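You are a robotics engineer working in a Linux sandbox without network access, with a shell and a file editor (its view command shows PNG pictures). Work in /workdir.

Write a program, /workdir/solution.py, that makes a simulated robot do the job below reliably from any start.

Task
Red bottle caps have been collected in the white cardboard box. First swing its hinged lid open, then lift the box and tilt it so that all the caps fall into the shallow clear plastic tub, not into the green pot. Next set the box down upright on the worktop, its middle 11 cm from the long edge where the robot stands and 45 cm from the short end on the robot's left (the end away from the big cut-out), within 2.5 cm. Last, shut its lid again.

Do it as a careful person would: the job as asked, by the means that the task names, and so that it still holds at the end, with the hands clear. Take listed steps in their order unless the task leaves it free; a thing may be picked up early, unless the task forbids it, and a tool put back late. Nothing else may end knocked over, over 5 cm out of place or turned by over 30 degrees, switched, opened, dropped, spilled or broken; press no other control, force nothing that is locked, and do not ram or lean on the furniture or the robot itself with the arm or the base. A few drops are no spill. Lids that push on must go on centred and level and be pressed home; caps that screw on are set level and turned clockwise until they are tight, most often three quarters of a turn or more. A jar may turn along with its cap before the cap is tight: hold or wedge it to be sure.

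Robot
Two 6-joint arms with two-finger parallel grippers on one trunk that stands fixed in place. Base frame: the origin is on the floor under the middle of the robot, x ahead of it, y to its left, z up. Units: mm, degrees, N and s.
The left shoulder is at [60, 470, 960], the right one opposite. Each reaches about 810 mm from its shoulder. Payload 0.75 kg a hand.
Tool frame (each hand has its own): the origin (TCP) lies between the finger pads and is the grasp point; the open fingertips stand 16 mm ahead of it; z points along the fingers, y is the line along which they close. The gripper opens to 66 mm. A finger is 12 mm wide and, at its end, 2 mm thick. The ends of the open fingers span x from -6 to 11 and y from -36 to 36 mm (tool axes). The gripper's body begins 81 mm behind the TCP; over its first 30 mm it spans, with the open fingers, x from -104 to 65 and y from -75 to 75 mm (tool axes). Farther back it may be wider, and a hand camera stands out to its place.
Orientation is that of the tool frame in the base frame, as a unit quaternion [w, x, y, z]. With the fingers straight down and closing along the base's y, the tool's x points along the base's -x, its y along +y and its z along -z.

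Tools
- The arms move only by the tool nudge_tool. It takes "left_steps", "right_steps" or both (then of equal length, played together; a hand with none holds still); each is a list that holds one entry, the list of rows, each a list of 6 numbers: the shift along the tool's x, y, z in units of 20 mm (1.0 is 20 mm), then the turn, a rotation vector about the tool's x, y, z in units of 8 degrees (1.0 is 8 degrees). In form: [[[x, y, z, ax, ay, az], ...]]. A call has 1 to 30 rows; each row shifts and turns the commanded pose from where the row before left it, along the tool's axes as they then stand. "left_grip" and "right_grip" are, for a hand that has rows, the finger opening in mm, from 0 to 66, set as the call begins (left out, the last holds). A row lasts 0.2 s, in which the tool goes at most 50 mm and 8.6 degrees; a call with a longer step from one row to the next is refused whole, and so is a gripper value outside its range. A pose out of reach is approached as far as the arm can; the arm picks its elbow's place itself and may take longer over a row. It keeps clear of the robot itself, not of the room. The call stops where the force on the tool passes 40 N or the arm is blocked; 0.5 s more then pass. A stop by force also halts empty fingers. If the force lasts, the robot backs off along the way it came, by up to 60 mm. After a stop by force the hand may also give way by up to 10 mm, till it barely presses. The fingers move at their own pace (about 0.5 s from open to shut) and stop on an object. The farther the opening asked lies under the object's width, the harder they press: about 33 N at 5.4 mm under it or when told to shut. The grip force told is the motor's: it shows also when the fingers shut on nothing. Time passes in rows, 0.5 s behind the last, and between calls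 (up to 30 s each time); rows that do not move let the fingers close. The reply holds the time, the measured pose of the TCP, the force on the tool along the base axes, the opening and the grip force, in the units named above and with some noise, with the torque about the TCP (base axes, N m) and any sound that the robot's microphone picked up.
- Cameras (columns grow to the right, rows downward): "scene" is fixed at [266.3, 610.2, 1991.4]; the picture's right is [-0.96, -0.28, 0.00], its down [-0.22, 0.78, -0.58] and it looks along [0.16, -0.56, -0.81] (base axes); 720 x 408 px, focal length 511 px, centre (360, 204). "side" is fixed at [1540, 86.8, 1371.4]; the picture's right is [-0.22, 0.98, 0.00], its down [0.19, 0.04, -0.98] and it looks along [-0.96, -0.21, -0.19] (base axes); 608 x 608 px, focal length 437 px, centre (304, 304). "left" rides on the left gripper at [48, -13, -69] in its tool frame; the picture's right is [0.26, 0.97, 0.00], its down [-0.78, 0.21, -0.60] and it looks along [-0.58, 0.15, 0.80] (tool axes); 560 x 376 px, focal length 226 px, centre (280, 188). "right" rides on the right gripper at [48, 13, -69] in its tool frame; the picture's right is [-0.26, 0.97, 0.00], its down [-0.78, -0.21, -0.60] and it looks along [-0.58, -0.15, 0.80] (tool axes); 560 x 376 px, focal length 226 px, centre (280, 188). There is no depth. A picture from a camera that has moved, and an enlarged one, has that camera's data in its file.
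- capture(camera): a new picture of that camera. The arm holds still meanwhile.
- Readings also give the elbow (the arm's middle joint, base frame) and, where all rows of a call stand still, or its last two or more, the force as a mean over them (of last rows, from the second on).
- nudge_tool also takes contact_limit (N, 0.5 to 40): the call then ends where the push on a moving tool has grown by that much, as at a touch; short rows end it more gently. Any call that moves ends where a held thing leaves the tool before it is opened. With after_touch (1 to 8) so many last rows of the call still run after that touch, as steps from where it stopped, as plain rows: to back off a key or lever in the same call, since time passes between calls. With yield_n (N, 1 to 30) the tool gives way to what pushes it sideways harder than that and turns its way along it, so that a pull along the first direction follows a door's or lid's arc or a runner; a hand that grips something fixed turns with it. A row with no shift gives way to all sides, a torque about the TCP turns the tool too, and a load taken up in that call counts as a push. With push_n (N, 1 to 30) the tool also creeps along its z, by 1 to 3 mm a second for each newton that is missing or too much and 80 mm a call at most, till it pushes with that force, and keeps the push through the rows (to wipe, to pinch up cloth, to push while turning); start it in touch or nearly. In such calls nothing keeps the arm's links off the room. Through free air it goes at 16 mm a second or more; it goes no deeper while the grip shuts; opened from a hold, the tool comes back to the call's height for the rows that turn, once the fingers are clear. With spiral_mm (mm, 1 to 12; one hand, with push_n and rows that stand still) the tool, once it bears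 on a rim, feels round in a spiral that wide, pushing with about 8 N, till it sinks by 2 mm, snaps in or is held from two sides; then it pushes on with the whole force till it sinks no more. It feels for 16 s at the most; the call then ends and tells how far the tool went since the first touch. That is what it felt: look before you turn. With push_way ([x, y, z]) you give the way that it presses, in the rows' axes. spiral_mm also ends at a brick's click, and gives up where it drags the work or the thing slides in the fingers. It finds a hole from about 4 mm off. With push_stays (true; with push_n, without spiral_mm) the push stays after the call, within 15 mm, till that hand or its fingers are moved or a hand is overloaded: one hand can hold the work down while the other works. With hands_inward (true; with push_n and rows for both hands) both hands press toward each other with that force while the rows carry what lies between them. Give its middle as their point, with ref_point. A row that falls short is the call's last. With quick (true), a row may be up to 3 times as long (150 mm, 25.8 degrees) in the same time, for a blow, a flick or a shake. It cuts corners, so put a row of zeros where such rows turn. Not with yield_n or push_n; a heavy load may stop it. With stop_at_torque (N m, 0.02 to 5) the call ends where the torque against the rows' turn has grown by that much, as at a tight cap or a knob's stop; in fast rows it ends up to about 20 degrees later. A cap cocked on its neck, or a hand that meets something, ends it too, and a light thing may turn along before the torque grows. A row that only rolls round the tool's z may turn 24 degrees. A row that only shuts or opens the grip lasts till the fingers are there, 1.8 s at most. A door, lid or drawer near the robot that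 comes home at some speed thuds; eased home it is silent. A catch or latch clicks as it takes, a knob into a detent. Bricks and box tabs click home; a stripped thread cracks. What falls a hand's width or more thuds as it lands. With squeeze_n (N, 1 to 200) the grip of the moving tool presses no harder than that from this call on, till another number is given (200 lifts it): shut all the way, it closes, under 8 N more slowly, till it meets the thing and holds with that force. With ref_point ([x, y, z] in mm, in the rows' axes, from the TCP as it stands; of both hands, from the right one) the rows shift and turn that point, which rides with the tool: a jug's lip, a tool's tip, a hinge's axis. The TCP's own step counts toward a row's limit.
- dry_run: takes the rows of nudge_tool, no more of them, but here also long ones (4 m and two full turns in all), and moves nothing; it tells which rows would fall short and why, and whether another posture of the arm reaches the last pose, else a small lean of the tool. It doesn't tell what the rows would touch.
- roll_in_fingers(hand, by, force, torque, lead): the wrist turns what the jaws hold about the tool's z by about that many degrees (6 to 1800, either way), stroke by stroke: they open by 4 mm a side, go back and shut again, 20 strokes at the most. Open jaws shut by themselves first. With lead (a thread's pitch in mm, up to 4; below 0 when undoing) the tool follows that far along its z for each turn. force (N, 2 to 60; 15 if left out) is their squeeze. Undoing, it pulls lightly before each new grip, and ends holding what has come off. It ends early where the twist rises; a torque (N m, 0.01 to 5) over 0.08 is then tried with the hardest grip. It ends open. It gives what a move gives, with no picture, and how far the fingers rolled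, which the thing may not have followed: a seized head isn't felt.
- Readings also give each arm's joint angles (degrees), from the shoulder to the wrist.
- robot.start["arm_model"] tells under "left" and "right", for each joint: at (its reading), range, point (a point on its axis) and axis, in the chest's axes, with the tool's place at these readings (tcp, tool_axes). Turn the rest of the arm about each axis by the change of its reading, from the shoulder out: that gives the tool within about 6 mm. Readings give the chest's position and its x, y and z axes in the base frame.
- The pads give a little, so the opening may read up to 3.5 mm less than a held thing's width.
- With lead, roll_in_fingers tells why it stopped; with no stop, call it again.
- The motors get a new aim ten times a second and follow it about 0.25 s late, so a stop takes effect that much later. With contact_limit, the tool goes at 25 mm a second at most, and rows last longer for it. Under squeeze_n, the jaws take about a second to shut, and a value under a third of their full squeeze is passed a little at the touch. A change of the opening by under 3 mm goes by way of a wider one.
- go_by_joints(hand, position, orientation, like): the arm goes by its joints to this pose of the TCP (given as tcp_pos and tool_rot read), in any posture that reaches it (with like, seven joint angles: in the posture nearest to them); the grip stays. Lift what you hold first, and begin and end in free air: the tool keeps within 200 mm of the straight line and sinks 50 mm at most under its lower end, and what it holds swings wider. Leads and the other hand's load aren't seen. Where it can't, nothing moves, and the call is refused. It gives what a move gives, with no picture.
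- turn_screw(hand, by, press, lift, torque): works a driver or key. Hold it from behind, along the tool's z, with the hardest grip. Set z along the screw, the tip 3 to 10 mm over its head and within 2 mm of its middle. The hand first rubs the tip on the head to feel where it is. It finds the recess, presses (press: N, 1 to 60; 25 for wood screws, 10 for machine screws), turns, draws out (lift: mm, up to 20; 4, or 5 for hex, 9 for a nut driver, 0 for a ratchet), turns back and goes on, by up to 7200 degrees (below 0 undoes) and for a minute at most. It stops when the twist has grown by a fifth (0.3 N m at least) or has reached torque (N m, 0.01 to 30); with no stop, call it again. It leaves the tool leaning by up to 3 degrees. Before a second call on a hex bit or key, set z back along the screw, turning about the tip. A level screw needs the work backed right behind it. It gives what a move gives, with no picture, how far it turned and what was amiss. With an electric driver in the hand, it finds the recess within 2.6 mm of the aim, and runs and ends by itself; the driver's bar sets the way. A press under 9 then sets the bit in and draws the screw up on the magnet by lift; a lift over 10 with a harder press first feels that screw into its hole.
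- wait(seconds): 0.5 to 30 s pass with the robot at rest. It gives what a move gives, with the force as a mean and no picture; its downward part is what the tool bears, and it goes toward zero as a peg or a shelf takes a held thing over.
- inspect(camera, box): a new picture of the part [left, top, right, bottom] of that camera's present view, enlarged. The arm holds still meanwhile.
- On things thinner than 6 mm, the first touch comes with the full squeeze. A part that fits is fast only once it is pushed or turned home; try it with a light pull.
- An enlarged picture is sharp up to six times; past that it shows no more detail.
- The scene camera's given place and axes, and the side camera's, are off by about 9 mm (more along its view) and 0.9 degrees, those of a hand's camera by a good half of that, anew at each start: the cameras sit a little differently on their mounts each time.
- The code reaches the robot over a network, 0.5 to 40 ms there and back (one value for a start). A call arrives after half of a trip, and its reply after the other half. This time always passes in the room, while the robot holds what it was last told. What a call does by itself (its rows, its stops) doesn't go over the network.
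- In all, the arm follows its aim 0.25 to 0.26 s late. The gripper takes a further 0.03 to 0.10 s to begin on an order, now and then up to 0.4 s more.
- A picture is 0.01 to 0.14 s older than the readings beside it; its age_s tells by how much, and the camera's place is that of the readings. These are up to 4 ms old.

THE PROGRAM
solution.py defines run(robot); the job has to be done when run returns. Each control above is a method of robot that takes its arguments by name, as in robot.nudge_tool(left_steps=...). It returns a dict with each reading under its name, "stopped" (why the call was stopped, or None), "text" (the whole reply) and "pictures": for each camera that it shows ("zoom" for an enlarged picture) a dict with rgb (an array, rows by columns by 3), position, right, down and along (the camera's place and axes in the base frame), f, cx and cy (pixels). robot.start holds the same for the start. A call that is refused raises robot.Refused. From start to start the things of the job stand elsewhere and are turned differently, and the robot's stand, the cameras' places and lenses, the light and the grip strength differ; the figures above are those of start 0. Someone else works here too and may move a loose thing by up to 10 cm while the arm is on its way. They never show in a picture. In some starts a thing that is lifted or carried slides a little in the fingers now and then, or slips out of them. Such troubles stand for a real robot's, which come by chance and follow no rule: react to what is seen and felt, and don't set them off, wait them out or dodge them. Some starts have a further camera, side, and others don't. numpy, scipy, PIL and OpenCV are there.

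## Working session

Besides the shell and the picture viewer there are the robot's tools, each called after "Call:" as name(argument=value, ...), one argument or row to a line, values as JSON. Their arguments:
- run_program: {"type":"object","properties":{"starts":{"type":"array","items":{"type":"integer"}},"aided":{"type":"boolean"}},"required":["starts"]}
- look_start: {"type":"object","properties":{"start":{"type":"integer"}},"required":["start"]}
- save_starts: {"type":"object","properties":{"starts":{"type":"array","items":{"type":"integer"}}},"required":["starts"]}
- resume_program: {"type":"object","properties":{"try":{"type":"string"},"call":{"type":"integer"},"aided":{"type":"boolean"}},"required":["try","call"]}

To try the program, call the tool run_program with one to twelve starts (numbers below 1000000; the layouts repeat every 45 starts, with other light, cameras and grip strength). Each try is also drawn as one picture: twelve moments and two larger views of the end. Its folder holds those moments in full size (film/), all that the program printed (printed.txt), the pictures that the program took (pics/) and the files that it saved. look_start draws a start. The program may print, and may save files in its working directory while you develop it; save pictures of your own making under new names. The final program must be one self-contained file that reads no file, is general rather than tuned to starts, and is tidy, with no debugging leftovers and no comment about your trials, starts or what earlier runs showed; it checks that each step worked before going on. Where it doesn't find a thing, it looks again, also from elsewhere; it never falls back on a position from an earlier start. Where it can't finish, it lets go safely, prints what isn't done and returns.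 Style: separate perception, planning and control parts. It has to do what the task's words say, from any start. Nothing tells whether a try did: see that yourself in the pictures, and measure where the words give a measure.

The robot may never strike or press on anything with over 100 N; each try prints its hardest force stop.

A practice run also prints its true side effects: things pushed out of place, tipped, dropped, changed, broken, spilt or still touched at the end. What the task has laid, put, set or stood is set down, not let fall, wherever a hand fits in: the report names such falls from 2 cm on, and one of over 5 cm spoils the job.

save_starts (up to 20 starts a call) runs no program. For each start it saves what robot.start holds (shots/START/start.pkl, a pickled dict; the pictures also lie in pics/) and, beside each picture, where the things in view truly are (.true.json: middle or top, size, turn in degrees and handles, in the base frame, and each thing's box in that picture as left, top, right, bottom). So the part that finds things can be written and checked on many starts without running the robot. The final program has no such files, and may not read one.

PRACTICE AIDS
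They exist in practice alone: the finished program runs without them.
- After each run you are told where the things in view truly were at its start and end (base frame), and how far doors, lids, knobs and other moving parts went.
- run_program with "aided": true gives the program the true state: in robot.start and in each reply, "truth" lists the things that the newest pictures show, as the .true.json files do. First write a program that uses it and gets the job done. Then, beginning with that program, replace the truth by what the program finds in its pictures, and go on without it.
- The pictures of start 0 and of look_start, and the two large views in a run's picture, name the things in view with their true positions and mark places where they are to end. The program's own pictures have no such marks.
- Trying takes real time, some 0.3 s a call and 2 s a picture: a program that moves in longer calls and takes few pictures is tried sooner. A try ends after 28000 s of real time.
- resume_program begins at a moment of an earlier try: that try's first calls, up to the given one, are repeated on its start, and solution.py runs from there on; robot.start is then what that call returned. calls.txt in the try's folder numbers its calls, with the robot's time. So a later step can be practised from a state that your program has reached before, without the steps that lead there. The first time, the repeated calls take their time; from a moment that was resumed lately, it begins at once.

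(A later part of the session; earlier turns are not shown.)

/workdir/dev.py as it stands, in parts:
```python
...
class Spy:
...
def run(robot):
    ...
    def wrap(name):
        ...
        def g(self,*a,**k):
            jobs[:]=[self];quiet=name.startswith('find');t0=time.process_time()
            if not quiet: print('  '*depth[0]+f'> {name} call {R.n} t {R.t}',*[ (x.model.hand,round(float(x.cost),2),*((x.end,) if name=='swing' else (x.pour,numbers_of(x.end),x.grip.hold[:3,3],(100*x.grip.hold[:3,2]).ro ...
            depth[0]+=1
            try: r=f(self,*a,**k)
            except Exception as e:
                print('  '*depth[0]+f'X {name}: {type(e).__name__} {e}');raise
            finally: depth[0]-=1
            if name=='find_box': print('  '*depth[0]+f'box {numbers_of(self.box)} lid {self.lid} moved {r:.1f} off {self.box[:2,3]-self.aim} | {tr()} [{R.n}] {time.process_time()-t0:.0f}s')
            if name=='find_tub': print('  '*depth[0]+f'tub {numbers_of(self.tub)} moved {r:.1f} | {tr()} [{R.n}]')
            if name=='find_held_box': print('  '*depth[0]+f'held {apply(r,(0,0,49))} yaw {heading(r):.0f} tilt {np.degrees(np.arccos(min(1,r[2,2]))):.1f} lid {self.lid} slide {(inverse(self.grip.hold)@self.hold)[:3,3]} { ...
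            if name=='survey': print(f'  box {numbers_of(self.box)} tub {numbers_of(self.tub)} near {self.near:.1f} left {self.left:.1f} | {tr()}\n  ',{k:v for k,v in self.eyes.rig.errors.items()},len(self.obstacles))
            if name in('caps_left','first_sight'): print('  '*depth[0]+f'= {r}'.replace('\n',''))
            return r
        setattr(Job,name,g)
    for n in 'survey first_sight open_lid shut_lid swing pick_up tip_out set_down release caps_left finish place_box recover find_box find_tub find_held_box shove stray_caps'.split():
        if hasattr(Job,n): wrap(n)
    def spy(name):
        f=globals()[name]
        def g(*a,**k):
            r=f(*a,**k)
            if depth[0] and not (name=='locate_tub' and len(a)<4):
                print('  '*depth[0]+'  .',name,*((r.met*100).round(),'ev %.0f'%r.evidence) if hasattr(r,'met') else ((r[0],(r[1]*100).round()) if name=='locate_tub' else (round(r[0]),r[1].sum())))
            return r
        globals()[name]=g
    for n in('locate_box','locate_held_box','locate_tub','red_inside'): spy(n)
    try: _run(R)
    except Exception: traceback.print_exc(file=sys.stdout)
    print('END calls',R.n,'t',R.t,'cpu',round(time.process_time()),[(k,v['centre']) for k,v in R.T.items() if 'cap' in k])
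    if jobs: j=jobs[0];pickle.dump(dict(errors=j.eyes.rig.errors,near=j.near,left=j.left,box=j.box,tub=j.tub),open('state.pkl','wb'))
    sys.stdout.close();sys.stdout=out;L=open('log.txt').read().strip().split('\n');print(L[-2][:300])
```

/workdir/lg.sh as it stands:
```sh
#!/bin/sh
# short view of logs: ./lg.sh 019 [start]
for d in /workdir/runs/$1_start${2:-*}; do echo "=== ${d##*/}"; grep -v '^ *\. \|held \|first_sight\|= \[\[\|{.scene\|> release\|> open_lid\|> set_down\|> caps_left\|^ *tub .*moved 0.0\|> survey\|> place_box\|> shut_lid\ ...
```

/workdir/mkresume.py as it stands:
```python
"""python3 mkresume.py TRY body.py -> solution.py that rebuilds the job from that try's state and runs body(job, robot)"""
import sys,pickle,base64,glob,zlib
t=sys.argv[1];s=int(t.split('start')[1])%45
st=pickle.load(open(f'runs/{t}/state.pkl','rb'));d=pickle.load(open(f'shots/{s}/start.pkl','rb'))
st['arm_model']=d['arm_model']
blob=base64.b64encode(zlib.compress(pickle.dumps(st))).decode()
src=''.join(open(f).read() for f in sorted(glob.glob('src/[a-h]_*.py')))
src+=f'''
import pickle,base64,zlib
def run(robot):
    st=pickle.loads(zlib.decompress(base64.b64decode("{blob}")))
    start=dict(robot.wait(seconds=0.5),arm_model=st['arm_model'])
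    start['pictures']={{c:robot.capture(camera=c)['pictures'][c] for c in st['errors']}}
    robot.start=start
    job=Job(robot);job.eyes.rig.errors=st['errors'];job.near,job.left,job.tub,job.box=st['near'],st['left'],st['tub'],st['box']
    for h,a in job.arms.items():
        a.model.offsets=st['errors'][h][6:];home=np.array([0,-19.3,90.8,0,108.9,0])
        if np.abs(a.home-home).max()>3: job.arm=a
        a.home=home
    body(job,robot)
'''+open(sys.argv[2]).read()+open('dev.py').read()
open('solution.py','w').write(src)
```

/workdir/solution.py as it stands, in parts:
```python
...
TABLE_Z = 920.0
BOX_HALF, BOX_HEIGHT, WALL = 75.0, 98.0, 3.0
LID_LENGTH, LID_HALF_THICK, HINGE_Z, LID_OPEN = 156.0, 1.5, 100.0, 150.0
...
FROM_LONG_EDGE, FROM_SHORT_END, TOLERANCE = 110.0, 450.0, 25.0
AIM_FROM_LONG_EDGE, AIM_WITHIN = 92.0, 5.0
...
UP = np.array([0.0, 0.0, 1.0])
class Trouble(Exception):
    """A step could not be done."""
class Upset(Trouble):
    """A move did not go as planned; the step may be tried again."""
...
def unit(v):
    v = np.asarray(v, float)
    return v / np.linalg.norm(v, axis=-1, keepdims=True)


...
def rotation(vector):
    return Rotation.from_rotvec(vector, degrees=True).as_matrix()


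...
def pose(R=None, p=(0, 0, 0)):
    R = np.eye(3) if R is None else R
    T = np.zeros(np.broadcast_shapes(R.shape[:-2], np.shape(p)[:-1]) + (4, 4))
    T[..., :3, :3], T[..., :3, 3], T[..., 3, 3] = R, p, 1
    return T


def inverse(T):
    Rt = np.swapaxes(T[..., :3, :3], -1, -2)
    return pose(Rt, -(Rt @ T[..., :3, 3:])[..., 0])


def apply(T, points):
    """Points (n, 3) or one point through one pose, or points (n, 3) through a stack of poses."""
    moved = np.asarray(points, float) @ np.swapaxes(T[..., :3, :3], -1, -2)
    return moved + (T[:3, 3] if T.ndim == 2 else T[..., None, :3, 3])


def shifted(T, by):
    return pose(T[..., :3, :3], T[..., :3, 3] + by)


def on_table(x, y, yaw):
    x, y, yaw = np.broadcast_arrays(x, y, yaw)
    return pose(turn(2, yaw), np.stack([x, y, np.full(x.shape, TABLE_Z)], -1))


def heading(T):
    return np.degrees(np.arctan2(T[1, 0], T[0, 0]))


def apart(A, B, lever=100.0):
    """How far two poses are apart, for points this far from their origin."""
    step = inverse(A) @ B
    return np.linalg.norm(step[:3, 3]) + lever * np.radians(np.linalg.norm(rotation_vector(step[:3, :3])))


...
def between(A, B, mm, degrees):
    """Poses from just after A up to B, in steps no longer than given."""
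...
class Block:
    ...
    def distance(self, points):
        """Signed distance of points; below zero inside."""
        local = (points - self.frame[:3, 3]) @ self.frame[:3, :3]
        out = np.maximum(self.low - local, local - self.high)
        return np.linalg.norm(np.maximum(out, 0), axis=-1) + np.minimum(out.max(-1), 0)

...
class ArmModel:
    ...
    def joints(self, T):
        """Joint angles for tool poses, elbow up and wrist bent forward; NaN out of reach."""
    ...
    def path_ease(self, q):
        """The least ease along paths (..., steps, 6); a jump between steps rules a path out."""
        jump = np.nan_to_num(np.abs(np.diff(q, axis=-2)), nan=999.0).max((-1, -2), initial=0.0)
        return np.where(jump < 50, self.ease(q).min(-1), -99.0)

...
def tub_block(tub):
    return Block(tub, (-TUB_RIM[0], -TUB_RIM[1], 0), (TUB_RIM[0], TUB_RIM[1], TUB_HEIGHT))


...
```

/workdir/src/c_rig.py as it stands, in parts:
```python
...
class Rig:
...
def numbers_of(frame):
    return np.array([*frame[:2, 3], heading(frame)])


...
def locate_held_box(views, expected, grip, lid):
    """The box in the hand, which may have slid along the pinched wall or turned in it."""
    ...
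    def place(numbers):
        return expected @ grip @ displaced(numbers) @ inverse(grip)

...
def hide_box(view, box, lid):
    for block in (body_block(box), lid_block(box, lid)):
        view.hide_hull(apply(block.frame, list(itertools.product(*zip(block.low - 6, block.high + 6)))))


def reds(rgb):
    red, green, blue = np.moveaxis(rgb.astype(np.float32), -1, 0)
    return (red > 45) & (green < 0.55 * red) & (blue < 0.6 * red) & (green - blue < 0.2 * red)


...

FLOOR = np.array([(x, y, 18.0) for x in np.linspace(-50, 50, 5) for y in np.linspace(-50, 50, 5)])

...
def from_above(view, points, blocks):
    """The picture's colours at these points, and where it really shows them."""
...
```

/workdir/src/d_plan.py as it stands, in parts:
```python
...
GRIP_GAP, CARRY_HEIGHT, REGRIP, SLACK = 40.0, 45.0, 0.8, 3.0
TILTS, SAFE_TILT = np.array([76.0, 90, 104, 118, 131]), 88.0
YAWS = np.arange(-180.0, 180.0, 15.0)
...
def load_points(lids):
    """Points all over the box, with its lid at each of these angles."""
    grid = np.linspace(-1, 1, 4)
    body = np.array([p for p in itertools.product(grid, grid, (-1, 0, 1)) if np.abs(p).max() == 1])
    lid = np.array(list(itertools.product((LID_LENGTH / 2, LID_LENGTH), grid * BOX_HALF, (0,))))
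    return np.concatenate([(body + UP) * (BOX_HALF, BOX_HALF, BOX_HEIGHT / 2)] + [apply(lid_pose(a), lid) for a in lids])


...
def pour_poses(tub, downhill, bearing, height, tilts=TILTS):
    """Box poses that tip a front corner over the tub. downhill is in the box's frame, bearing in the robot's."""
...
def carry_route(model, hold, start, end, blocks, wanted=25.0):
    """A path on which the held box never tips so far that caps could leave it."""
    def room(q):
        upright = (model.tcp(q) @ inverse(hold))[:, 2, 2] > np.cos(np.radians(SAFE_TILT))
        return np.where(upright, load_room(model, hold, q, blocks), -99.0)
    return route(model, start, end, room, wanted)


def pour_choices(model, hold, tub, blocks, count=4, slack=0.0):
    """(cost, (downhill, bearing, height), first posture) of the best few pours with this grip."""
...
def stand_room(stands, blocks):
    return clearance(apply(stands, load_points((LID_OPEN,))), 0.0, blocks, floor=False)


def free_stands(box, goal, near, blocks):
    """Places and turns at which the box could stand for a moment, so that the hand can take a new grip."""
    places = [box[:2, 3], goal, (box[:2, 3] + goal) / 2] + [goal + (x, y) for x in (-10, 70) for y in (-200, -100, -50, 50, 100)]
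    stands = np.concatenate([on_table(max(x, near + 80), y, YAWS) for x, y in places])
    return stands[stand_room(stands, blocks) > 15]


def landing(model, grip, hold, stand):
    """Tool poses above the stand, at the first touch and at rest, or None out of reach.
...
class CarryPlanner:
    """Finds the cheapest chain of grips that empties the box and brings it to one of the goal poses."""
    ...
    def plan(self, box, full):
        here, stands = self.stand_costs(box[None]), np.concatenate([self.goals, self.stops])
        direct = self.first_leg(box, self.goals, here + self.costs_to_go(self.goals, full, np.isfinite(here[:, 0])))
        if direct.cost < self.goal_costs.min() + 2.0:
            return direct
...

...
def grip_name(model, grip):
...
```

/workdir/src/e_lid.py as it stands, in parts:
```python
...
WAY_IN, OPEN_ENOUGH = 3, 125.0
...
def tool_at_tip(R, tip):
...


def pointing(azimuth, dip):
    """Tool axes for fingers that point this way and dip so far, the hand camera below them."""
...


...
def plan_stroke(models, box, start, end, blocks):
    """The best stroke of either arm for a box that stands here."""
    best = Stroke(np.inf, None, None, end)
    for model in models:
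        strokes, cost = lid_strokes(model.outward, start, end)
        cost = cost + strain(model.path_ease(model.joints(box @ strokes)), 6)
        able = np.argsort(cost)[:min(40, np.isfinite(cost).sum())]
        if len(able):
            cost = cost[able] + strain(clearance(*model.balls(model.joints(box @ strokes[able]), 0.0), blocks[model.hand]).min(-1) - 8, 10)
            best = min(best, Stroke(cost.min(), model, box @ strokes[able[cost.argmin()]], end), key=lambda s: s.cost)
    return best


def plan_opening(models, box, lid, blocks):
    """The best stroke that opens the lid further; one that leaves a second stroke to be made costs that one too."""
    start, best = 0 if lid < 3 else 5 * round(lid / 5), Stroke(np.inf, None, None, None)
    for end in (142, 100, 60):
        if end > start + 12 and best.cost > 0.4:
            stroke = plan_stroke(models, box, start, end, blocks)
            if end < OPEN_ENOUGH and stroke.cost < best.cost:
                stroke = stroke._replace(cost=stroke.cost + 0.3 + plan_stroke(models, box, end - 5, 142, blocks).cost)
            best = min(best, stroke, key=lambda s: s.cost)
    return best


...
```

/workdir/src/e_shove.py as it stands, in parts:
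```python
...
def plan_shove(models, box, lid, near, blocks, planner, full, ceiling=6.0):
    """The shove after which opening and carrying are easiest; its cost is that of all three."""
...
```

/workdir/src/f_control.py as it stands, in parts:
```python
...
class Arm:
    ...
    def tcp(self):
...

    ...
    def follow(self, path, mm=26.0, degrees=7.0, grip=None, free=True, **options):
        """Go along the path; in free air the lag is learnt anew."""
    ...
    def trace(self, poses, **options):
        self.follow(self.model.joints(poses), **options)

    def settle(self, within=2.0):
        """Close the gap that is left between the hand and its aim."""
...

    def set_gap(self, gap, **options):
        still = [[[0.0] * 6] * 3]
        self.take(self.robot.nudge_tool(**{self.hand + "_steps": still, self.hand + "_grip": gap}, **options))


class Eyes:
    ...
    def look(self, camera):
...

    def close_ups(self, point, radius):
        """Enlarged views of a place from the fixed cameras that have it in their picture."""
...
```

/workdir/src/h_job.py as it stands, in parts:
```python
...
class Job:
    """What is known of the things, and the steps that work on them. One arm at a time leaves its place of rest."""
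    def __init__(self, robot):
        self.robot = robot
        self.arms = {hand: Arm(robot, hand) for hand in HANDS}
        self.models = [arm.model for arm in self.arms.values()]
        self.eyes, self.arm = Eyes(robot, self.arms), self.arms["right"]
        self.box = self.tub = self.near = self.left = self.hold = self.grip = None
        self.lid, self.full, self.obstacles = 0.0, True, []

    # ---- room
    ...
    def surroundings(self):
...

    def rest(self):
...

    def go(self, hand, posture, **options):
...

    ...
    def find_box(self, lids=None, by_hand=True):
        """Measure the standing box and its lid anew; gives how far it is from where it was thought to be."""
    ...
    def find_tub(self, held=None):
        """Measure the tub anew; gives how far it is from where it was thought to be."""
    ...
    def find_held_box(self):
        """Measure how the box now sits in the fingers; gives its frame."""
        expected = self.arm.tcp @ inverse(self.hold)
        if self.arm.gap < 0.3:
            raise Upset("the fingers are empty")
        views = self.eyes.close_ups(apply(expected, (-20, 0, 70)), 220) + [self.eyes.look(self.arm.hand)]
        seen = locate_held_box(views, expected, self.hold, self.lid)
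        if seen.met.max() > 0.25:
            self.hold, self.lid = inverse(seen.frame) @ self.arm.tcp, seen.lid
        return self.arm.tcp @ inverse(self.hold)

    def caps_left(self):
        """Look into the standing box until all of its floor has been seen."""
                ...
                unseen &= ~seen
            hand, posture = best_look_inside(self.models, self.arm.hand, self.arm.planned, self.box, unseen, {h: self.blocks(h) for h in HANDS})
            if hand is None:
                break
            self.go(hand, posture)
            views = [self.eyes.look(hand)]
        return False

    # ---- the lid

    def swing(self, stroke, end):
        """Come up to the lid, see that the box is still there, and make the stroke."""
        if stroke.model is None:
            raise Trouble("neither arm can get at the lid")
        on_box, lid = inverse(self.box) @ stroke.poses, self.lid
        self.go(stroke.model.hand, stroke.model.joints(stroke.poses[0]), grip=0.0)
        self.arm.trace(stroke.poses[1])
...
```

```bash
cd /workdir && python3 - <<'E'
s=open('src/h_job.py').read()
s=s.replace('''        self.box = self.tub = self.near = self.left = self.hold = self.grip = None
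        self.lid, self.full, self.obstacles = 0.0, True, []
''','''        self.box = self.tub = self.near = self.left = None
        self.lid, self.full, self.pours, self.obstacles = 0.0, True, 0, []
        self.carrying = self.hold = None
        self.failures = collections.Counter()
''')
s=s.replace('''        views = self.eyes.close_ups(apply(expected, (-20, 0, 70)), 220) + [self.eyes.look(self.arm.hand)]
        seen = locate_held_box(views, expected, self.hold, self.lid)
''','''        seen = locate_held_box(self.eyes.close_ups(apply(expected, (-20, 0, 70)), 220), expected, self.hold, self.lid)
''')
a=s.index('    # ---- the lid')
s=s[:a]+'''    def check_caps(self):
        """Raise unless there are caps in the tub and none on the worktop around it."""
        self.find_tub()
        views = self.eyes.close_ups(apply(self.tub, (0, 0, 10)), 260)
        for view in views:
            hide_box(view, self.box, self.lid)
        inside, outside = red_around(views[0], self.tub, self.near, self.left)
        if outside > 250 or inside < 150:
            raise Trouble("not all the caps have landed in the tub")

    # ---- the lid

    def come_up(self, model, poses, gap):
        """Go to the first two poses and look again; gives the poses anew, or None if the box has been moved far."""
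        on_box, lid = inverse(self.box) @ poses, self.lid
        self.go(model.hand, model.joints(poses[0]), grip=gap)
        self.arm.trace(poses[1], mm=18)
        self.arm.settle()
        if self.find_box() < 12 and abs(self.lid - lid) < 8:
            return self.box @ on_box
        self.arm.trace(poses[0])
        return None

    def swing(self, stroke):
        if stroke.model is None:
            raise Trouble("neither arm can get at the lid")
        poses = self.come_up(stroke.model, stroke.poses, 0.0)
        if poses is not None:
            self.arm.trace(poses[1:WAY_IN], mm=12)
            self.arm.settle(1.2)
            self.arm.trace(poses[WAY_IN - 1:-1], mm=11, degrees=4, free=False)
            self.arm.trace(poses[-1])
            self.find_box((self.lid, stroke.end))

    def shove(self, cost_now):
        """Slide or turn the box on the worktop if that makes the work clearly easier; tells whether it was tried."""
        shove = plan_shove(self.models, self.box, self.round_lid, self.near, self.surroundings(), self.planner(), self.full)
        if shove.cost >= cost_now - 0.5:
            return False
        poses = self.come_up(shove.model, shove.poses, 0.0)
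        if poses is not None:
            self.arm.trace(poses[1:], mm=8, free=False)
            self.box = shove.box
            self.find_box()
        return True

    @property
    def round_lid(self):
        return 5 * round(self.lid / 5) if self.lid > 3 else 0

    def open_lid(self):
        misses = 0
        for _ in range(12):
            if self.lid > OPEN_ENOUGH:
                return
            stroke, lid = plan_opening(self.models, self.box, self.round_lid, self.surroundings()), self.lid
            if stroke.cost + misses > 2.8 and self.shove(stroke.cost + misses + self.planner().plan(self.box, self.full).cost):
                misses = 0
                continue
            self.swing(stroke)
            misses += self.lid < lid + 10
        raise Trouble("the lid does not stay open")

    def closing(self):
        return plan_stroke(self.models, self.box, min(LID_OPEN, self.round_lid + 5), 0, self.surroundings())

    def shut_lid(self):
        """Swing the lid shut, as long as the box stands at its place."""
        for _ in range(4):
            if self.lid < 3 or self.off_aim > TOLERANCE:
                return
            self.swing(self.closing())
        raise Trouble("the lid does not stay shut")

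    # ---- the box

    @property
    def aim(self):
        return np.array([self.near + AIM_FROM_LONG_EDGE, self.left - FROM_SHORT_END])

    @property
    def off_aim(self):
        return np.linalg.norm(self.box[:2, 3] - self.aim)

    def planner(self):
        blocks, things = self.surroundings(), self.obstacles + [tub_block(self.tub)]
        goals = on_table(*self.aim, YAWS)
        goals = goals[stand_room(goals, things) > 4]
        costs = np.array([plan_stroke(self.models, goal, LID_OPEN, 0, blocks).cost + askew(goal) for goal in goals])
        if not np.isfinite(costs).any():
            raise Trouble("the box's place is not free")
        lid = self.round_lid if self.lid > OPEN_ENOUGH else 140
        return CarryPlanner(self.models, lid, self.tub, goals, costs, free_stands(self.box, self.aim, self.near, things), blocks, self.failures)

    def pick_up(self, carry):
        """Pinch a wall and lift; False if the box had been moved meanwhile."""
        approach = self.come_up(carry.model, self.box @ carry.grip.approach, GRIP_GAP)
        if approach is None:
            return False
        self.carrying = carry
        self.arm.trace(approach[1:], mm=12)
        self.arm.settle(1.5)
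        self.arm.set_gap(0.0)
        self.hold = carry.grip.hold
        self.arm.trace(shifted(approach[-1], CARRY_HEIGHT * UP), mm=12)
        self.arm.settle(3.0)
        self.find_held_box()
        return True

    def carry_to(self, tool):
        """Take the held box to where the tool has this pose; False if there is no free way."""
        model, blocks = self.arm.model, self.blocks(self.arm.hand, with_box=False)
        for room in (25.0, 12.0):
            path = carry_route(model, self.hold, self.arm.planned, model.joints(tool), blocks, room)
            if path is not None:
                self.arm.follow(path, mm=20, degrees=5.5)
                self.arm.settle(3.0)
                return True
        return False

    def bring_over_tub(self):
        """Choose how to pour with the box as it now sits in the fingers, and go to where the tilting begins."""
        blocks = self.blocks(self.arm.hand, with_box=False)
        for slack in (0.0, SLACK):
            for _, pour, _ in pour_choices(self.arm.model, self.hold, self.tub, blocks, slack=slack):
                if self.carry_to(pour_poses(self.tub, *pour)[0] @ self.hold):
                    return pour
        raise Upset("the tub is out of reach with this grip")

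    def tip_out(self):
        """Tilt the box over the tub. Up to where caps might slide, see that box and tub are where they should be."""
        self.find_tub(self.arm.tcp @ inverse(self.hold))
        for _ in range(4):
            boxes, steady = pour_poses(self.tub, *self.bring_over_tub()), True
            for tilted in boxes[[0, 2]]:
                self.arm.trace(tilted @ self.hold, mm=15, degrees=4)
                held = self.find_held_box()
                steady = self.find_tub(held) < 8 and apart(held, tilted) < 30
                if not steady:
                    break
            tools = boxes @ self.hold
            if steady and self.arm.model.path_ease(self.arm.model.joints(tools)) > -2 * SLACK:
                self.pours += 1
                self.arm.trace(tools[2:], mm=10, degrees=2)
                if self.pours > 1:
                    self.arm.trace(shifted(tools[-1], np.outer([12, 0] * 4, UP)), free=False)
                self.robot.wait(seconds=1.5)
                self.arm.trace(tools[::-1], mm=18, degrees=5)
                return
            self.level()
        raise Upset("the box does not come to rest over the tub")

    def level(self):
        """Tip the held box back about its lip, so that nothing falls out."""
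        tool = self.arm.model.tcp(self.arm.planned)
        box = tool @ inverse(self.hold)
        excess = np.degrees(np.arccos(box[2, 2])) - TILTS[0]
        if excess > 5:
            R = rotation(excess * unit(np.cross(box[:3, 2], UP)))
            pivot = min(apply(box, [(BOX_HALF, side * BOX_HALF, BOX_HEIGHT) for side in (-1, 1)]), key=lambda p: p[2])
            self.arm.trace(between(tool, pose(R, pivot - R @ pivot + 35 * UP) @ tool, 30, 10), mm=15, degrees=4)

    def set_down(self):
        """Set the held box on the first of the planned stands that the arm can bring it to, and let go."""
        self.find_held_box()
        for stand in self.carrying.ends:
            poses = landing(self.arm.model, self.carrying.grip, self.hold, stand)
            if poses is not None and stand_room(stand, [tub_block(self.tub)]) > 2 and self.carry_to(poses[0]):
                break
        else:
            raise Upset("there is no place within reach for the box")
        for height in (10, 0):
            self.find_held_box()
            anew = landing(self.arm.model, self.carrying.grip, self.hold, stand)
            poses = poses if anew is None else anew
            if height:
                self.arm.trace(shifted(poses[1], height * UP), mm=10)
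                self.arm.settle(1.2)
        self.arm.trace([poses[1], shifted(poses[2], -2 * UP)], mm=4, free=False)
        self.box = stand
        self.release()

    def release(self):
        way = self.box @ self.carrying.grip.approach[::-1]
        way = shifted(self.arm.model.tcp(self.arm.planned), (way - way[0])[:, :3, 3])
        self.arm.set_gap(GRIP_GAP)
        self.hold = self.carrying = None
        self.arm.trace(way, mm=14, free=False)
        self.find_box()

    def carry(self):
        carry = self.planner().plan(self.box, self.full)
        if carry.cost > 5 and self.shove(carry.cost):
            return
        if carry.model is None:
            raise Trouble("neither arm can carry the box")
        if self.pick_up(carry):
            if carry.pour is not None:
                self.tip_out()
            self.set_down()

    def empty_box(self):
        for _ in range(10):
            self.open_lid()
            if self.pours and not self.caps_left():
                self.full = False
                return
            self.carry()
        raise Trouble("caps stay in the box")

    def place_box(self):
        for _ in range(5):
            if self.off_aim < AIM_WITHIN and (self.lid < 3 or self.closing().model):
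                return
            self.open_lid()
            self.carry()
        if self.off_aim > TOLERANCE:
            raise Trouble("the box does not get to its place")

    def finish(self):
        """Shut the lid and draw back. A box that has left its place meanwhile is opened, put back and shut again."""
        for _ in range(4):
            self.shut_lid()
            self.rest()
            self.find_box(by_hand=False)
            if self.off_aim < AIM_WITHIN + 1.5 and self.lid < 3:
                return
            self.place_box()
        self.shut_lid()
        self.rest()
        raise Trouble(f"the box keeps leaving its place and stands {self.off_aim:.0f} mm off")

    # ---- when something goes wrong

    def recover(self):
        """Set down what is held, or draw the hand back and find where the box has got to."""
        if self.carrying is not None:
            self.failures[grip_name(self.carrying.model, self.carrying.grip)] += 0.4
        if self.hold is not None and self.arm.gap > 0.3:
            self.level()
            self.set_down()
        elif self.near is not None:
            if self.hold is not None:
                self.box = on_table(*apply(self.arm.tcp @ inverse(self.hold), (0, 0, 50))[:2], heading(self.arm.tcp @ inverse(self.hold)))
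            self.hold = self.carrying = None
            self.arm.rise(60)
            self.find_box((0, max(self.lid, 60), LID_OPEN))

    def attempt(self, step, tries=6):
        for number in range(tries):
            try:
                if number:
                    self.recover()
                return step()
            except Upset:
                if number == tries - 1:
                    raise

    def lower(self):
        """With no better place left, let a box that is still held down onto the worktop where it is."""
        if self.hold is not None:
            drop = apply(self.arm.tcp @ inverse(self.hold), load_points((self.round_lid,)))[:, 2].min() - TABLE_Z
            self.arm.trace(shifted(self.arm.tcp, -drop * UP), mm=8, free=False)
            self.arm.set_gap(GRIP_GAP)
            self.hold = None
            self.arm.rise(70)

    def let_go(self):
        for action in [self.recover, self.lower] * (self.hold is not None) + [self.rest]:
            try:
                action()
            except (Trouble, self.robot.Refused):
                continue


def run(robot):
    job = Job(robot)
    steps = [("find the things", job.survey), ("open the lid", job.open_lid), ("pour the caps out", job.empty_box),
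             ("set the box down at its place", job.place_box), ("shut the lid", job.finish), ("get every cap into the tub", job.check_caps)]
    for number, (_, step) in enumerate(steps):
        try:
            job.attempt(step)
        except (Trouble, robot.Refused) as trouble:
            job.let_go()
            print(f"Not done: {', '.join(name for name, _ in steps[number:])} ({trouble}).")
            return
    print("Done: the caps are in the tub, and the box stands shut at its place.")
'''
open('src/h_job.py','w').write(s)

s=open('src/f_control.py').read()
s=s.replace('''    def set_gap(''','''    def rise(self, height):
        """Lift the hand straight up, or else from the shoulder."""
        path = self.model.joints(shifted(self.tcp, np.outer((0.5, 1), height * UP)))
        self.follow(path if self.model.path_ease(path) > -SLACK else self.angles - (0, height / 8, 0, 0, 0, 0), mm=15, free=False)

    def set_gap(''')
s=s.replace("self.follow(self.model.joints(poses), **options)","self.follow(self.model.joints(np.asarray(poses)), **options)")
open('src/f_control.py','w').write(s)

s=open('src/d_plan.py').read()
s=s.replace('''def free_stands(''','''def askew(stand):
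    """The cost of leaving the box out of line with the worktop's edges."""
    return 0.3 * np.sin(np.radians(2 * heading(stand))) ** 2


def free_stands(''')
open('src/d_plan.py','w').write(s)
s=open('src/e_lid.py').read()
s=s.replace("start, best = 0 if lid < 3 else 5 * round(lid / 5), Stroke","best = Stroke").replace("def plan_opening(models, box, lid, blocks)","def plan_opening(models, box, start, blocks)")
open('src/e_lid.py','w').write(s)

s=open('src/c_rig.py').read()
s=s.replace('''FLOOR = np.array([(x, y, 18.0)''','''def red_around(view, tub, near, left):
    """The red areas (mm^2) in the tub and on the worktop around it."""
    x, y = np.meshgrid(np.arange(-200.0, 200.0, 2.0), np.arange(-200.0, 200.0, 2.0))
    points = tub[:3, 3] + np.stack([x, y, np.full(x.shape, 14.0)], -1)
    colour, seen = from_above(view, points, [])
    red = cv2.morphologyEx((reds(colour) & seen).astype(np.uint8), cv2.MORPH_OPEN, np.ones((4, 4), np.uint8)) > 0
    inside = tub_block(tub).distance(points) < 4
    return 4.0 * (red & inside).sum(), 4.0 * (red & ~inside & (points[..., 0] > near) & (points[..., 1] < left)).sum()


FLOOR = np.array([(x, y, 18.0)''')
open('src/c_rig.py','w').write(s)

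s=open('dev.py').read()
s=s.replace("numbers_of(x.end)","numbers_of(x.ends[0])").replace("self.grip.hold","self.carrying.grip.hold").replace("stray_caps","check_caps let_go bring_over_tub level")
s=s.replace("'red_inside'): spy(n)","'red_inside','red_around'): spy(n)").replace("if name in('caps_left','first_sight')","if name in('caps_left','first_sight','shove','bring_over_tub')")
s=s.replace("(round(r[0]),r[1].sum())","(round(r[0]),np.sum(r[1]))")
open('dev.py','w').write(s)
s=open('lg.sh').read().replace(r"\|> shut_lid",r"\|> shut_lid\|> bring_over\|> tip_out\|> check_caps\|= False");open('lg.sh','w').write(s)
E
./build.sh dev; python3 -m pyflakes solution.py 2>/dev/null | head
```

```text
1870 solution.py
```

Call:
run_program(
  starts=[8,28,10,18,1,20],
  aided=true,
)

```text
start 8: the program ran to its end; ended at 290 s after 207 calls; force stops 0; side effects: none; picture: runs/020_start8/film.png
truly, at the start (base frame, mm): white hinge box lid middle [544.0, 25.0, 1020.0], turned to -0.0 degrees (shut 0.0, open 150.0); white hinge box middle [544.0, 28.0, 969.0], turned 0.0 degrees; plastic drip tub middle [403.0, 253.0, 945.0], turned -118.0 degrees; near worktop back strip top [443.0, -155.0, 920.0], turned 90.0 degrees; empty parts tub middle [601.0, -270.0, 955.0], turned 90.0 degrees
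truly, at the end (base frame, mm): white hinge box lid middle [408.0, -9.0, 1020.0], turned to -0.0 degrees (shut 0.0, open 150.0); white hinge box middle [408.0, -6.0, 969.0], turned 1.0 degrees; plastic drip tub middle [403.0, 253.0, 945.0], turned -118.0 degrees; brush wash bottle cap middle [440.0, 293.0, 932.0], turned 7.0 degrees; brush wash bottle cap middle [349.0, 221.0, 932.0], turned 127.0 degrees; near worktop back strip top [443.0, -155.0, 920.0], turned 90.0 degrees; empty parts tub middle [601.0, -270.0, 955.0], turned 90.0 degrees
truly, parts that move: white hinge box lid turns from 0 (shut) to 150 (open) degrees: -0 at the start, -0 to 150 on the way, -0 at the end
Done: the caps are in the tub, and the box stands shut at its place.

start 28: the program ran to its end; ended at 292 s after 216 calls; force stops 0; side effects: none; picture: runs/020_start28/film.png
truly, at the start (base frame, mm): white hinge box lid middle [518.0, -111.0, 1020.0], turned to -0.0 degrees (shut 0.0, open 150.0); white hinge box middle [518.0, -114.0, 969.0], turned 180.0 degrees; plastic drip tub middle [577.0, 185.0, 945.0], turned 177.0 degrees; near worktop back strip top [593.0, -305.0, 920.0], turned 90.0 degrees; empty parts tub middle [662.0, -420.0, 955.0], turned 90.0 degrees
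truly, at the end (base frame, mm): white hinge box lid middle [560.0, -149.0, 1020.0], turned to -0.0 degrees (shut 0.0, open 150.0); white hinge box middle [560.0, -152.0, 969.0], turned 180.0 degrees; plastic drip tub middle [577.0, 183.0, 945.0], turned 177.0 degrees; brush wash bottle cap middle [620.0, 158.0, 932.0], turned 96.0 degrees; brush wash bottle cap middle [591.0, 217.0, 940.0], turned -35.0 degrees; near worktop back strip top [593.0, -305.0, 920.0], turned 90.0 degrees; empty parts tub middle [662.0, -420.0, 955.0], turned 90.0 degrees
truly, parts that move: white hinge box lid turns from 0 (shut) to 150 (open) degrees: -0 at the start, -0 to 150 on the way, -0 at the end; pull-out oak board slides from 0 (shut) to 300 (open) mm: 0 at the start, 0 to 0 on the way, 0 at the end
Done: the caps are in the tub, and the box stands shut at its place.

start 10: the program ran to its end; ended at 293 s after 196 calls; force stops 0; side effects: none; picture: runs/020_start10/film.png
truly, at the start (base frame, mm): white hinge box lid middle [574.0, -142.0, 1020.0], turned to -0.0 degrees (shut 0.0, open 150.0); white hinge box middle [574.0, -145.0, 969.0], turned 180.0 degrees; plastic drip tub middle [462.0, 46.0, 945.0], turned 62.0 degrees; near worktop back strip top [443.0, -355.0, 920.0], turned 90.0 degrees; empty parts tub middle [697.0, -470.0, 955.0], turned 90.0 degrees
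truly, at the end (base frame, mm): white hinge box lid middle [407.0, -195.0, 1020.0], turned to -0.0 degrees (shut 0.0, open 150.0); white hinge box middle [407.0, -198.0, 969.0], turned 180.0 degrees; plastic drip tub middle [462.0, 46.0, 945.0], turned 62.0 degrees; brush wash bottle cap middle [460.0, 32.0, 932.0], turned 25.0 degrees; brush wash bottle cap middle [437.0, 7.0, 932.0], turned -46.0 degrees; near worktop back strip top [443.0, -355.0, 920.0], turned 90.0 degrees
truly, parts that move: white hinge box lid turns from 0 (shut) to 150 (open) degrees: -0 at the start, -0 to 139 on the way, -0 at the end; pull-out oak board slides from 0 (shut) to 300 (open) mm: 0 at the start, 0 to 0 on the way, 0 at the end
Done: the caps are in the tub, and the box stands shut at its place.

start 18: the program ran to its end; ended at 263 s after 188 calls; force stops 0; side effects: none; picture: runs/020_start18/film.png
truly, at the start (base frame, mm): white hinge box lid middle [467.0, -158.0, 1020.0], turned to -0.0 degrees (shut 0.0, open 150.0); white hinge box middle [464.0, -158.0, 969.0], turned 89.0 degrees; plastic drip tub middle [438.0, 234.0, 945.0], turned 67.0 degrees; empty parts tub middle [600.0, -380.0, 955.0], turned 90.0 degrees
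truly, at the end (base frame, mm): white hinge box lid middle [455.0, -47.0, 1020.0], turned to -0.0 degrees (shut 0.0, open 150.0); white hinge box middle [455.0, -50.0, 969.0], turned 180.0 degrees; plastic drip tub middle [438.0, 234.0, 945.0], turned 67.0 degrees; brush wash bottle cap middle [457.0, 271.0, 932.0], turned -99.0 degrees; near worktop back strip top [493.0, -205.0, 920.0], turned 90.0 degrees; empty parts tub middle [600.0, -380.0, 955.0], turned 90.0 degrees
truly, parts that move: white hinge box lid turns from 0 (shut) to 150 (open) degrees: -0 at the start, -0 to 140.7 on the way, -0 at the end; pull-out oak board slides from 0 (shut) to 300 (open) mm: 0 at the start, 0 to 0 on the way, 0 at the end
Done: the caps are in the tub, and the box stands shut at its place.

start 1: the program ran to its end; ended at 179 s after 132 calls; force stops 0; side effects: none; picture: runs/020_start1/film.png
truly, at the start (base frame, mm): white hinge box lid middle [473.0, -100.0, 1020.0], turned to -0.0 degrees (shut 0.0, open 150.0); white hinge box middle [476.0, -100.0, 969.0], turned -90.0 degrees; plastic drip tub middle [391.0, 143.0, 945.0], turned 173.0 degrees; near worktop back strip top [393.0, -305.0, 920.0], turned 90.0 degrees; empty parts tub middle [556.0, -420.0, 955.0], turned 90.0 degrees
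truly, at the end (base frame, mm): white hinge box lid middle [358.0, -147.0, 1020.0], turned to -0.0 degrees (shut 0.0, open 150.0); white hinge box middle [358.0, -150.0, 969.0], turned 179.0 degrees; plastic drip tub middle [388.0, 137.0, 945.0], turned 175.0 degrees; brush wash bottle cap middle [392.0, 176.0, 940.0], turned -165.0 degrees; brush wash bottle cap middle [333.0, 102.0, 942.0], turned 155.0 degrees; near worktop back strip top [393.0, -305.0, 920.0], turned 90.0 degrees; empty parts tub middle [556.0, -420.0, 955.0], turned 90.0 degrees
truly, parts that move: white hinge box lid turns from 0 (shut) to 150 (open) degrees: -0 at the start, -0 to 137.2 on the way, -0 at the end; pull-out oak board slides from 0 (shut) to 300 (open) mm: 0 at the start, 0 to 0 on the way, 0 at the end
Done: the caps are in the tub, and the box stands shut at its place.

start 20: the program ran to its end; ended at 198 s after 155 calls; force stops 0; side effects: none; picture: runs/020_start20/film.png
truly, at the start (base frame, mm): white hinge box lid middle [517.0, -150.0, 1020.0], turned to -0.0 degrees (shut 0.0, open 150.0); white hinge box middle [520.0, -150.0, 969.0], turned -90.0 degrees; plastic drip tub middle [426.0, 188.0, 945.0], turned 12.0 degrees; empty parts tub middle [600.0, -470.0, 955.0], turned 90.0 degrees
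truly, at the end (base frame, mm): white hinge box lid middle [409.0, -197.0, 1020.0], turned to -0.0 degrees (shut 0.0, open 150.0); white hinge box middle [412.0, -197.0, 969.0], turned -88.0 degrees; plastic drip tub middle [425.0, 189.0, 945.0], turned 11.0 degrees; brush wash bottle cap middle [373.0, 199.0, 932.0], turned 19.0 degrees; brush wash bottle cap middle [410.0, 179.0, 932.0], turned -54.0 degrees; near worktop back strip top [443.0, -355.0, 920.0], turned 90.0 degrees; empty parts tub middle [600.0, -470.0, 955.0], turned 90.0 degrees
truly, parts that move: white hinge box lid turns from 0 (shut) to 150 (open) degrees: -0 at the start, -0 to 139.7 on the way, -0 at the end; pull-out oak board slides from 0 (shut) to 300 (open) mm: 0 at the start, 0 to 0 on the way, 0 at the end
Done: the caps are in the tub, and the box stands shut at its place.
```

```bash
cd /workdir
for s in 10 18 20 28 8; do ./lg.sh 020 $s | cut -c1-150; done; grep -h red_around runs/020*/log.txt | tr '\n' ' '
```

```text
=== 020_start10
 box [ 582.4 -136.6 90. ] tub [468.4 54. 62.5] near 322.9 left 258 | TRUE [574, -145] yaw 90 lid -0 tub [462, 46]
 > shove call 42 t 72.4
 box [ 582.3 -136.7 90. ] lid 0 moved 0.2 off [167.4 55.3] | TRUE [574, -145] yaw 90 lid -0 [50]
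 box [ 575.8 -146. 90.1] lid 0 moved 78.9 off [161. 46.] | TRUE [567, -154] yaw 90 lid -0 [57]
 = True
 > shove call 57 t 111.8
 box [ 575.9 -146.2 90.1] lid 0 moved 0.2 off [161. 45.8] | TRUE [567, -154] yaw 90 lid -0 [62]
 box [ 571.1 -148.9 90.1] lid 0 moved 84.5 off [156.3 43.1] | TRUE [563, -157] yaw 90 lid -0 [69]
 = True
 > shove call 69 t 136.2
 box [ 571.1 -149.1 90.2] lid 0 moved 0.3 off [156.3 42.9] | TRUE [563, -157] yaw 90 lid -0 [74]
 box [ 570.3 -149.6 89.9] lid 0 moved 89.3 off [155.4 42.4] | TRUE [562, -158] yaw 89 lid -0 [81]
 = True
 > shove call 81 t 158.3
 box [ 570.3 -149.7 89.9] lid 0 moved 0.1 off [155.4 42.3] | TRUE [562, -158] yaw 89 lid -0 [87]
 box [ 565.9 -152.2 89.8] lid 0 moved 85 off [151. 39.8] | TRUE [557, -160] yaw 89 lid -0 [94]
 = True
 > swing call 94 t 181.8 ('right', 2.24, 142)
 box [ 569.8 -158.1 90.9] lid 136 moved 8.8 off [154.9 33.9] | TRUE [561, -166] yaw 90 lid 135.5 [107]
> pick_up call 107 t 198.8 ('right', 1.34, ([-20., 190., 45.]), ([ 414.9, -192. , 90. ]), ([-15., 74., 76.]), ([ 17., -0., -98.]))
 = [-20. 190. 45.]
 box [ 415.3 -191.5 90.3] lid 93 moved 1.1 off [0.4 0.5] | TRUE [407, -198] yaw 90 lid 93.1 [154]
 > swing call 154 t 249.1 ('right', 0.14, 142)
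 box [ 415.2 -190.9 90.4] lid 140 moved 0.4 off [0.3 1.1] | TRUE [407, -198] yaw 90 lid 139 [166]
> finish call 176 t 269.5
 > swing call 176 t 269.5 ('right', 0.08, 0)
 box [ 415.5 -191.1 90.5] lid 0 moved 0.6 off [0.6 0.9] | TRUE [407, -198] yaw 90 lid -0 [189]
 box [ 415.6 -191.1 90.5] lid 0 moved 0.3 off [0.8 0.9] | TRUE [407, -198] yaw 90 lid -0 [192]
Done: the caps are in the tub, and the box stands shut at its place.
END calls 196 t 291.8 cpu 93 [('brush wash bottle cap', [460, 32, 932])]
=== 020_start18
 box [ 466.9 -158.9 -0.4] tub [441.5 236.5 67. ] near 368 left 403 | TRUE [464, -158] yaw -1 lid -0 tub [438, 234]
 > shove call 44 t 77.2
 box [ 467. -158.9 -0.5] lid 0 moved 0.3 off [ 7. -111.8] | TRUE [464, -158] yaw -1 lid -0 [49]
 box [460.3 -90.9 21.7] lid 0 moved 19.6 off [ 0.3 -43.9] | TRUE [457, -91] yaw 22 lid -0 [53]
 = True
 > swing call 53 t 114.3 ('left', 0.64, 142)
 box [457.8 -91.3 22.7] lid 137 moved 4.2 off [ -2.2 -44.3] | TRUE [455, -91] yaw 23 lid 137.1 [69]
> pick_up call 69 t 136.9 ('right', 2.21, None, ([460., -47., 105.]), ([30., 74., 84.]), ([ 50., -0., -87.]))
 box [461.2 -47.5 104.7] lid 139 moved 2 off [ 1.3 -0.5] | TRUE [458, -47] yaw 105 lid 138.7 [103]
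> pick_up call 103 t 177.2 ('left', 0.7, ([-58., 50., 20.]), ([460., -47., 90.]), ([-15., 74., 76.]), ([-77., 0., -64.]))
 = [-58. 50. 20.]
 box [458. -49.6 89.8] lid 141 moved 3.6 off [-1.9 -2.6] | TRUE [455, -50] yaw 90 lid 140.7 [152]
> finish call 162 t 231.4
 > swing call 162 t 231.4 ('right', 0.07, 0)
 box [458.3 -49.6 89.8] lid 0 moved 0.6 off [-1.7 -2.6] | TRUE [455, -50] yaw 90 lid -0 [181]
 box [458.1 -49.6 89.9] lid 0 moved 0.4 off [-1.9 -2.6] | TRUE [455, -50] yaw 90 lid -0 [184]
Done: the caps are in the tub, and the box stands shut at its place.
END calls 188 t 262 cpu 55 [('brush wash bottle cap', [457, 271, 932])]
=== 020_start20
 box [ 526.3 -149.7 -179.6] tub [429.1 188. 12.2] near 322.6 left 249.5 | TRUE [520, -150] yaw -180 lid -0 tub [426, 188]
 > swing call 43 t 71.1 ('right', 0.12, 142)
 box [ 532.9 -149.2 -179.9] lid 140 moved 7.3 off [118.3 51.3] | TRUE [527, -150] yaw -180 lid 138.7 [60]
> pick_up call 60 t 95.2 ('right', 2.42, ([-32., 160., 20.]), ([ 414.6, -200.5, -180. ]), ([74., 15., 84.]), ([ 0., -64., -77.]))
 = [-32. 160. 20.]
 box [ 415.9 -201.4 179.9] lid 105 moved 1.6 off [ 1.3 -0.8] | TRUE [409, -201] yaw 179 lid 105.1 [108]
 > swing call 108 t 149.4 ('right', 0, 142)
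 box [ 415.5 -201.4 179.6] lid 140 moved 1.2 off [ 0.9 -0.8] | TRUE [409, -201] yaw 179 lid 139.6 [121]
> finish call 131 t 171.1
 > swing call 131 t 171.1 ('right', 0.2, 0)
 box [ 418.9 -197.3 -177.6] lid 0 moved 9.6 off [4.3 3.2] | TRUE [412, -197] yaw -178 lid -0 [148]
 box [ 418.7 -197.6 -177.7] lid 0 moved 0.6 off [4.1 2.9] | TRUE [412, -197] yaw -178 lid -0 [151]
Done: the caps are in the tub, and the box stands shut at its place.
END calls 155 t 197.3 cpu 33 [('brush wash bottle cap', [410, 179, 932])]
=== 020_start28
 box [ 519.8 -117.5 89.5] tub [580.1 182.1 -2.9] near 468.8 left 294.6 | TRUE [518, -114] yaw 90 lid -0 tub [577, 185]
 > swing call 43 t 76.8 ('left', 0.76, 60)
 box [ 521. -125.8 91.9] lid 54 moved 12 off [-39.8 29.6] | TRUE [519, -122] yaw 92 lid 53.6 [59]
 > swing call 59 t 102.1 ('right', 0.11, 142)
 box [ 521. -125.9 92. ] lid 140 moved 0.4 off [-39.8 29.6] | TRUE [519, -122] yaw 92 lid 139.2 [73]
> pick_up call 73 t 122.6 ('right', 3.63, None, ([550.8, -55.4, 165. ]), ([74., 0., 76.]), ([ 0., -64., -77.]))
 box [551.5 -53.6 165. ] lid 150 moved 1.9 off [ -9.3 101.8] | TRUE [548, -50] yaw 165 lid 150 [105]
> pick_up call 105 t 164.5 ('left', 2.64, ([ 58., 260., 20.]), ([551.5, -53.6, 165. ]), ([-15., -74., 76.]), ([-87., 0., -50.]))
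 = [ 58. 260. 20.]
 box [553.2 -53.9 165.3] lid 150 moved 2.3 off [ -7.6 101.5] | TRUE [550, -51] yaw 166 lid 150 [160]
 > pick_up call 164 t 226.6 ('right', 0.32, None, ([ 560.8, -155.4, 90. ]), ([74., 0., 76.]), ([ 0., -64., -77.]))
 box [ 562.1 -156.4 89.8] lid 150 moved 2 off [ 1.3 -1. ] | TRUE [560, -152] yaw 90 lid 150 [196]
> finish call 196 t 266.6
 > swing call 196 t 266.6 ('right', 0.07, 0)
 box [ 561.9 -155.9 89.5] lid 0 moved 0.9 off [ 1. -0.5] | TRUE [560, -152] yaw 90 lid -0 [209]
 box [ 561.8 -155.9 89.6] lid 0 moved 0.2 off [ 1. -0.4] | TRUE [560, -152] yaw 90 lid -0 [212]
 tub [579.9 179.9 -3.2] moved 2.6 | TRUE [560, -152] yaw 90 lid -0 [214]
Done: the caps are in the tub, and the box stands shut at its place.
END calls 216 t 291.4 cpu 43 [('brush wash bottle cap', [591, 217, 940])]
=== 020_start8
 box [543.5 25.8 -90.1] tub [403.1 252.6 62.3] near 313.1 left 446.1 | TRUE [544, 28] yaw -90 lid -0 tub [403, 253]
 > swing call 44 t 82.6 ('right', 0.68, 60)
 box [544.8 33. -92. ] lid 55 moved 10.5 off [139.7 36.8] | TRUE [545, 35] yaw -92 lid 55 [61]
 > swing call 61 t 108.7 ('left', 0.12, 142)
 box [544.7 33.1 -92. ] lid 138 moved 0.2 off [139.6 36.9] | TRUE [545, 35] yaw -92 lid 137.2 [79]
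> pick_up call 79 t 132.3 ('right', 1.5, None, ([395.1, 46.1, -75. ]), ([-15., -74., 76.]), ([-77., 0., -64.]))
 box [395.8 45.8 -74.6] lid 142 moved 1.5 off [-9.3 49.6] | TRUE [396, 48] yaw -74 lid 141.5 [112]
> pick_up call 112 t 173.4 ('left', 0.48, ([ 45., 190., 20.]), ([405.1, -3.9, -90. ]), ([ 15., -74., 76.]), ([ 34., -0., -94.]))
 = [ 45. 190. 20.]
 box [409.1 -8.6 -91.2] lid 140 moved 8.4 off [ 4. -4.8] | TRUE [408, -6] yaw -89 lid 150 [167]
 > pick_up call 171 t 240.6 ('right', 0.22, None, ([405.1, -3.9, -90. ]), ([74., 0., 76.]), ([ 0., 64., -77.]))
 box [407.6 -7.9 -89.8] lid 150 moved 4.2 off [ 2.5 -4. ] | TRUE [408, -6] yaw -89 lid 150 [180]
> finish call 181 t 256.1
 > swing call 181 t 256.1 ('left', 0.08, 0)
 box [407.3 -8.5 -89.7] lid 0 moved 0.5 off [ 2.2 -4.6] | TRUE [408, -6] yaw -89 lid -0 [200]
 box [407.6 -8.5 -89.7] lid 0 moved 0.3 off [ 2.5 -4.6] | TRUE [408, -6] yaw -89 lid -0 [203]
Done: the caps are in the tub, and the box stands shut at its place.
END calls 207 t 288.6 cpu 46 [('brush wash bottle cap', [440, 293, 932])]
    . red_around 1364 0.0     . red_around 1908 0.0     . red_around 1112 0.0     . red_around 1528 0.0     . red_around 1512 0.0     . red_around 1492 0.0 
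```

```bash
cd /workdir && cat > b2.py <<'E'
def body(job,robot):
    job.box,job.lid=on_table(582.4,-136.6,90),0.0
    for depth,way in((0,(-30,-30)),(5,(-30,-30)),(10,(30,30)),(10,(-40,0)),(15,(0,-40)),(10,(0,40))):
        m=job.arms['right'].model;c=apply(job.box,(0,0,98-depth));w=np.array([*way,0.])
        tips=np.array([c+UP*(80+depth),c+UP*(25+depth),c,c+w/3,c+2*w/3,c+w,c+w+UP*(25+depth),c+w+UP*(80+depth)])
        P=tool_at_tip(pointing(30,60),tips)
        job.go('right',m.joints(P[0]),grip=0.);A=job.arm;A.trace(P[1]);A.settle()
        for k in(2,3,5):
            A.trace(P[k],mm=8,free=False);print(depth,'err',(A.tcp-P[k])[:3,3],A.reply['right_force'])
        A.trace(P[6:],mm=8,free=False);b=job.box;job.find_box();print('   wanted',way,'got',(job.box-b)[:2,3])
E
python3 mkresume.py 020_start10 b2.py
```

```text
(no output)
```

Call:
resume_program(
  try="020_start10",
  call=42,
  aided=true,
)

```text
start 10: the program ran to its end; ended at 79 s after 5 calls; force stops 0; side effects: none; picture: runs/021_start10/film.png
truly, at the start (base frame, mm): white hinge box lid middle [574.0, -142.0, 1020.0], turned to -0.0 degrees (shut 0.0, open 150.0); white hinge box middle [574.0, -145.0, 969.0], turned 180.0 degrees; plastic drip tub middle [462.0, 46.0, 945.0], turned 62.0 degrees; near worktop back strip top [443.0, -355.0, 920.0], turned 90.0 degrees; empty parts tub middle [697.0, -470.0, 955.0], turned 90.0 degrees
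truly, at the end (base frame, mm): white hinge box lid middle [574.0, -142.0, 1020.0], turned to -0.0 degrees (shut 0.0, open 150.0); white hinge box middle [574.0, -145.0, 969.0], turned 180.0 degrees; plastic drip tub middle [462.0, 46.0, 945.0], turned 62.0 degrees; near worktop back strip top [443.0, -355.0, 920.0], turned 90.0 degrees
truly, parts that move: white hinge box lid turns from 0 (shut) to 150 (open) degrees: -0 at the start, -0 to -0 on the way, -0 at the end; pull-out oak board slides from 0 (shut) to 300 (open) mm: 0 at the start, 0 to 0 on the way, 0 at the end
<run_path>.NoWay: the right arm has no free way
```

```bash
cd /workdir && grep -v '^box\|^ *\. ' runs/021_start10/log.txt | cut -c1-160
```

```text
Traceback (most recent call last):
  File "solution.py", line 1889, in run
    try: _run(R)
         ~~~~^^^
  File "solution.py", line 1826, in run
    body(job,robot)
    ~~~~^^^^^^^^^^^
  File "solution.py", line 1833, in body
    job.go('right',m.joints(P[0]),grip=0.);A=job.arm;A.trace(P[1]);A.settle()
    ~~~~~~^^^^^^^^^^^^^^^^^^^^^^^^^^^^^^^^
  File "solution.py", line 1417, in go
    self.arm.go(posture, self.blocks(hand), **options)
    ~~~~~~~~~~~^^^^^^^^^^^^^^^^^^^^^^^^^^^^^^^^^^^^^^^
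  File "solution.py", line 1343, in go
    raise NoWay(f"the {self.hand} arm has no free way")
<run_path>.NoWay: the right arm has no free way
END calls 5 t 78.6 cpu 0 []
```

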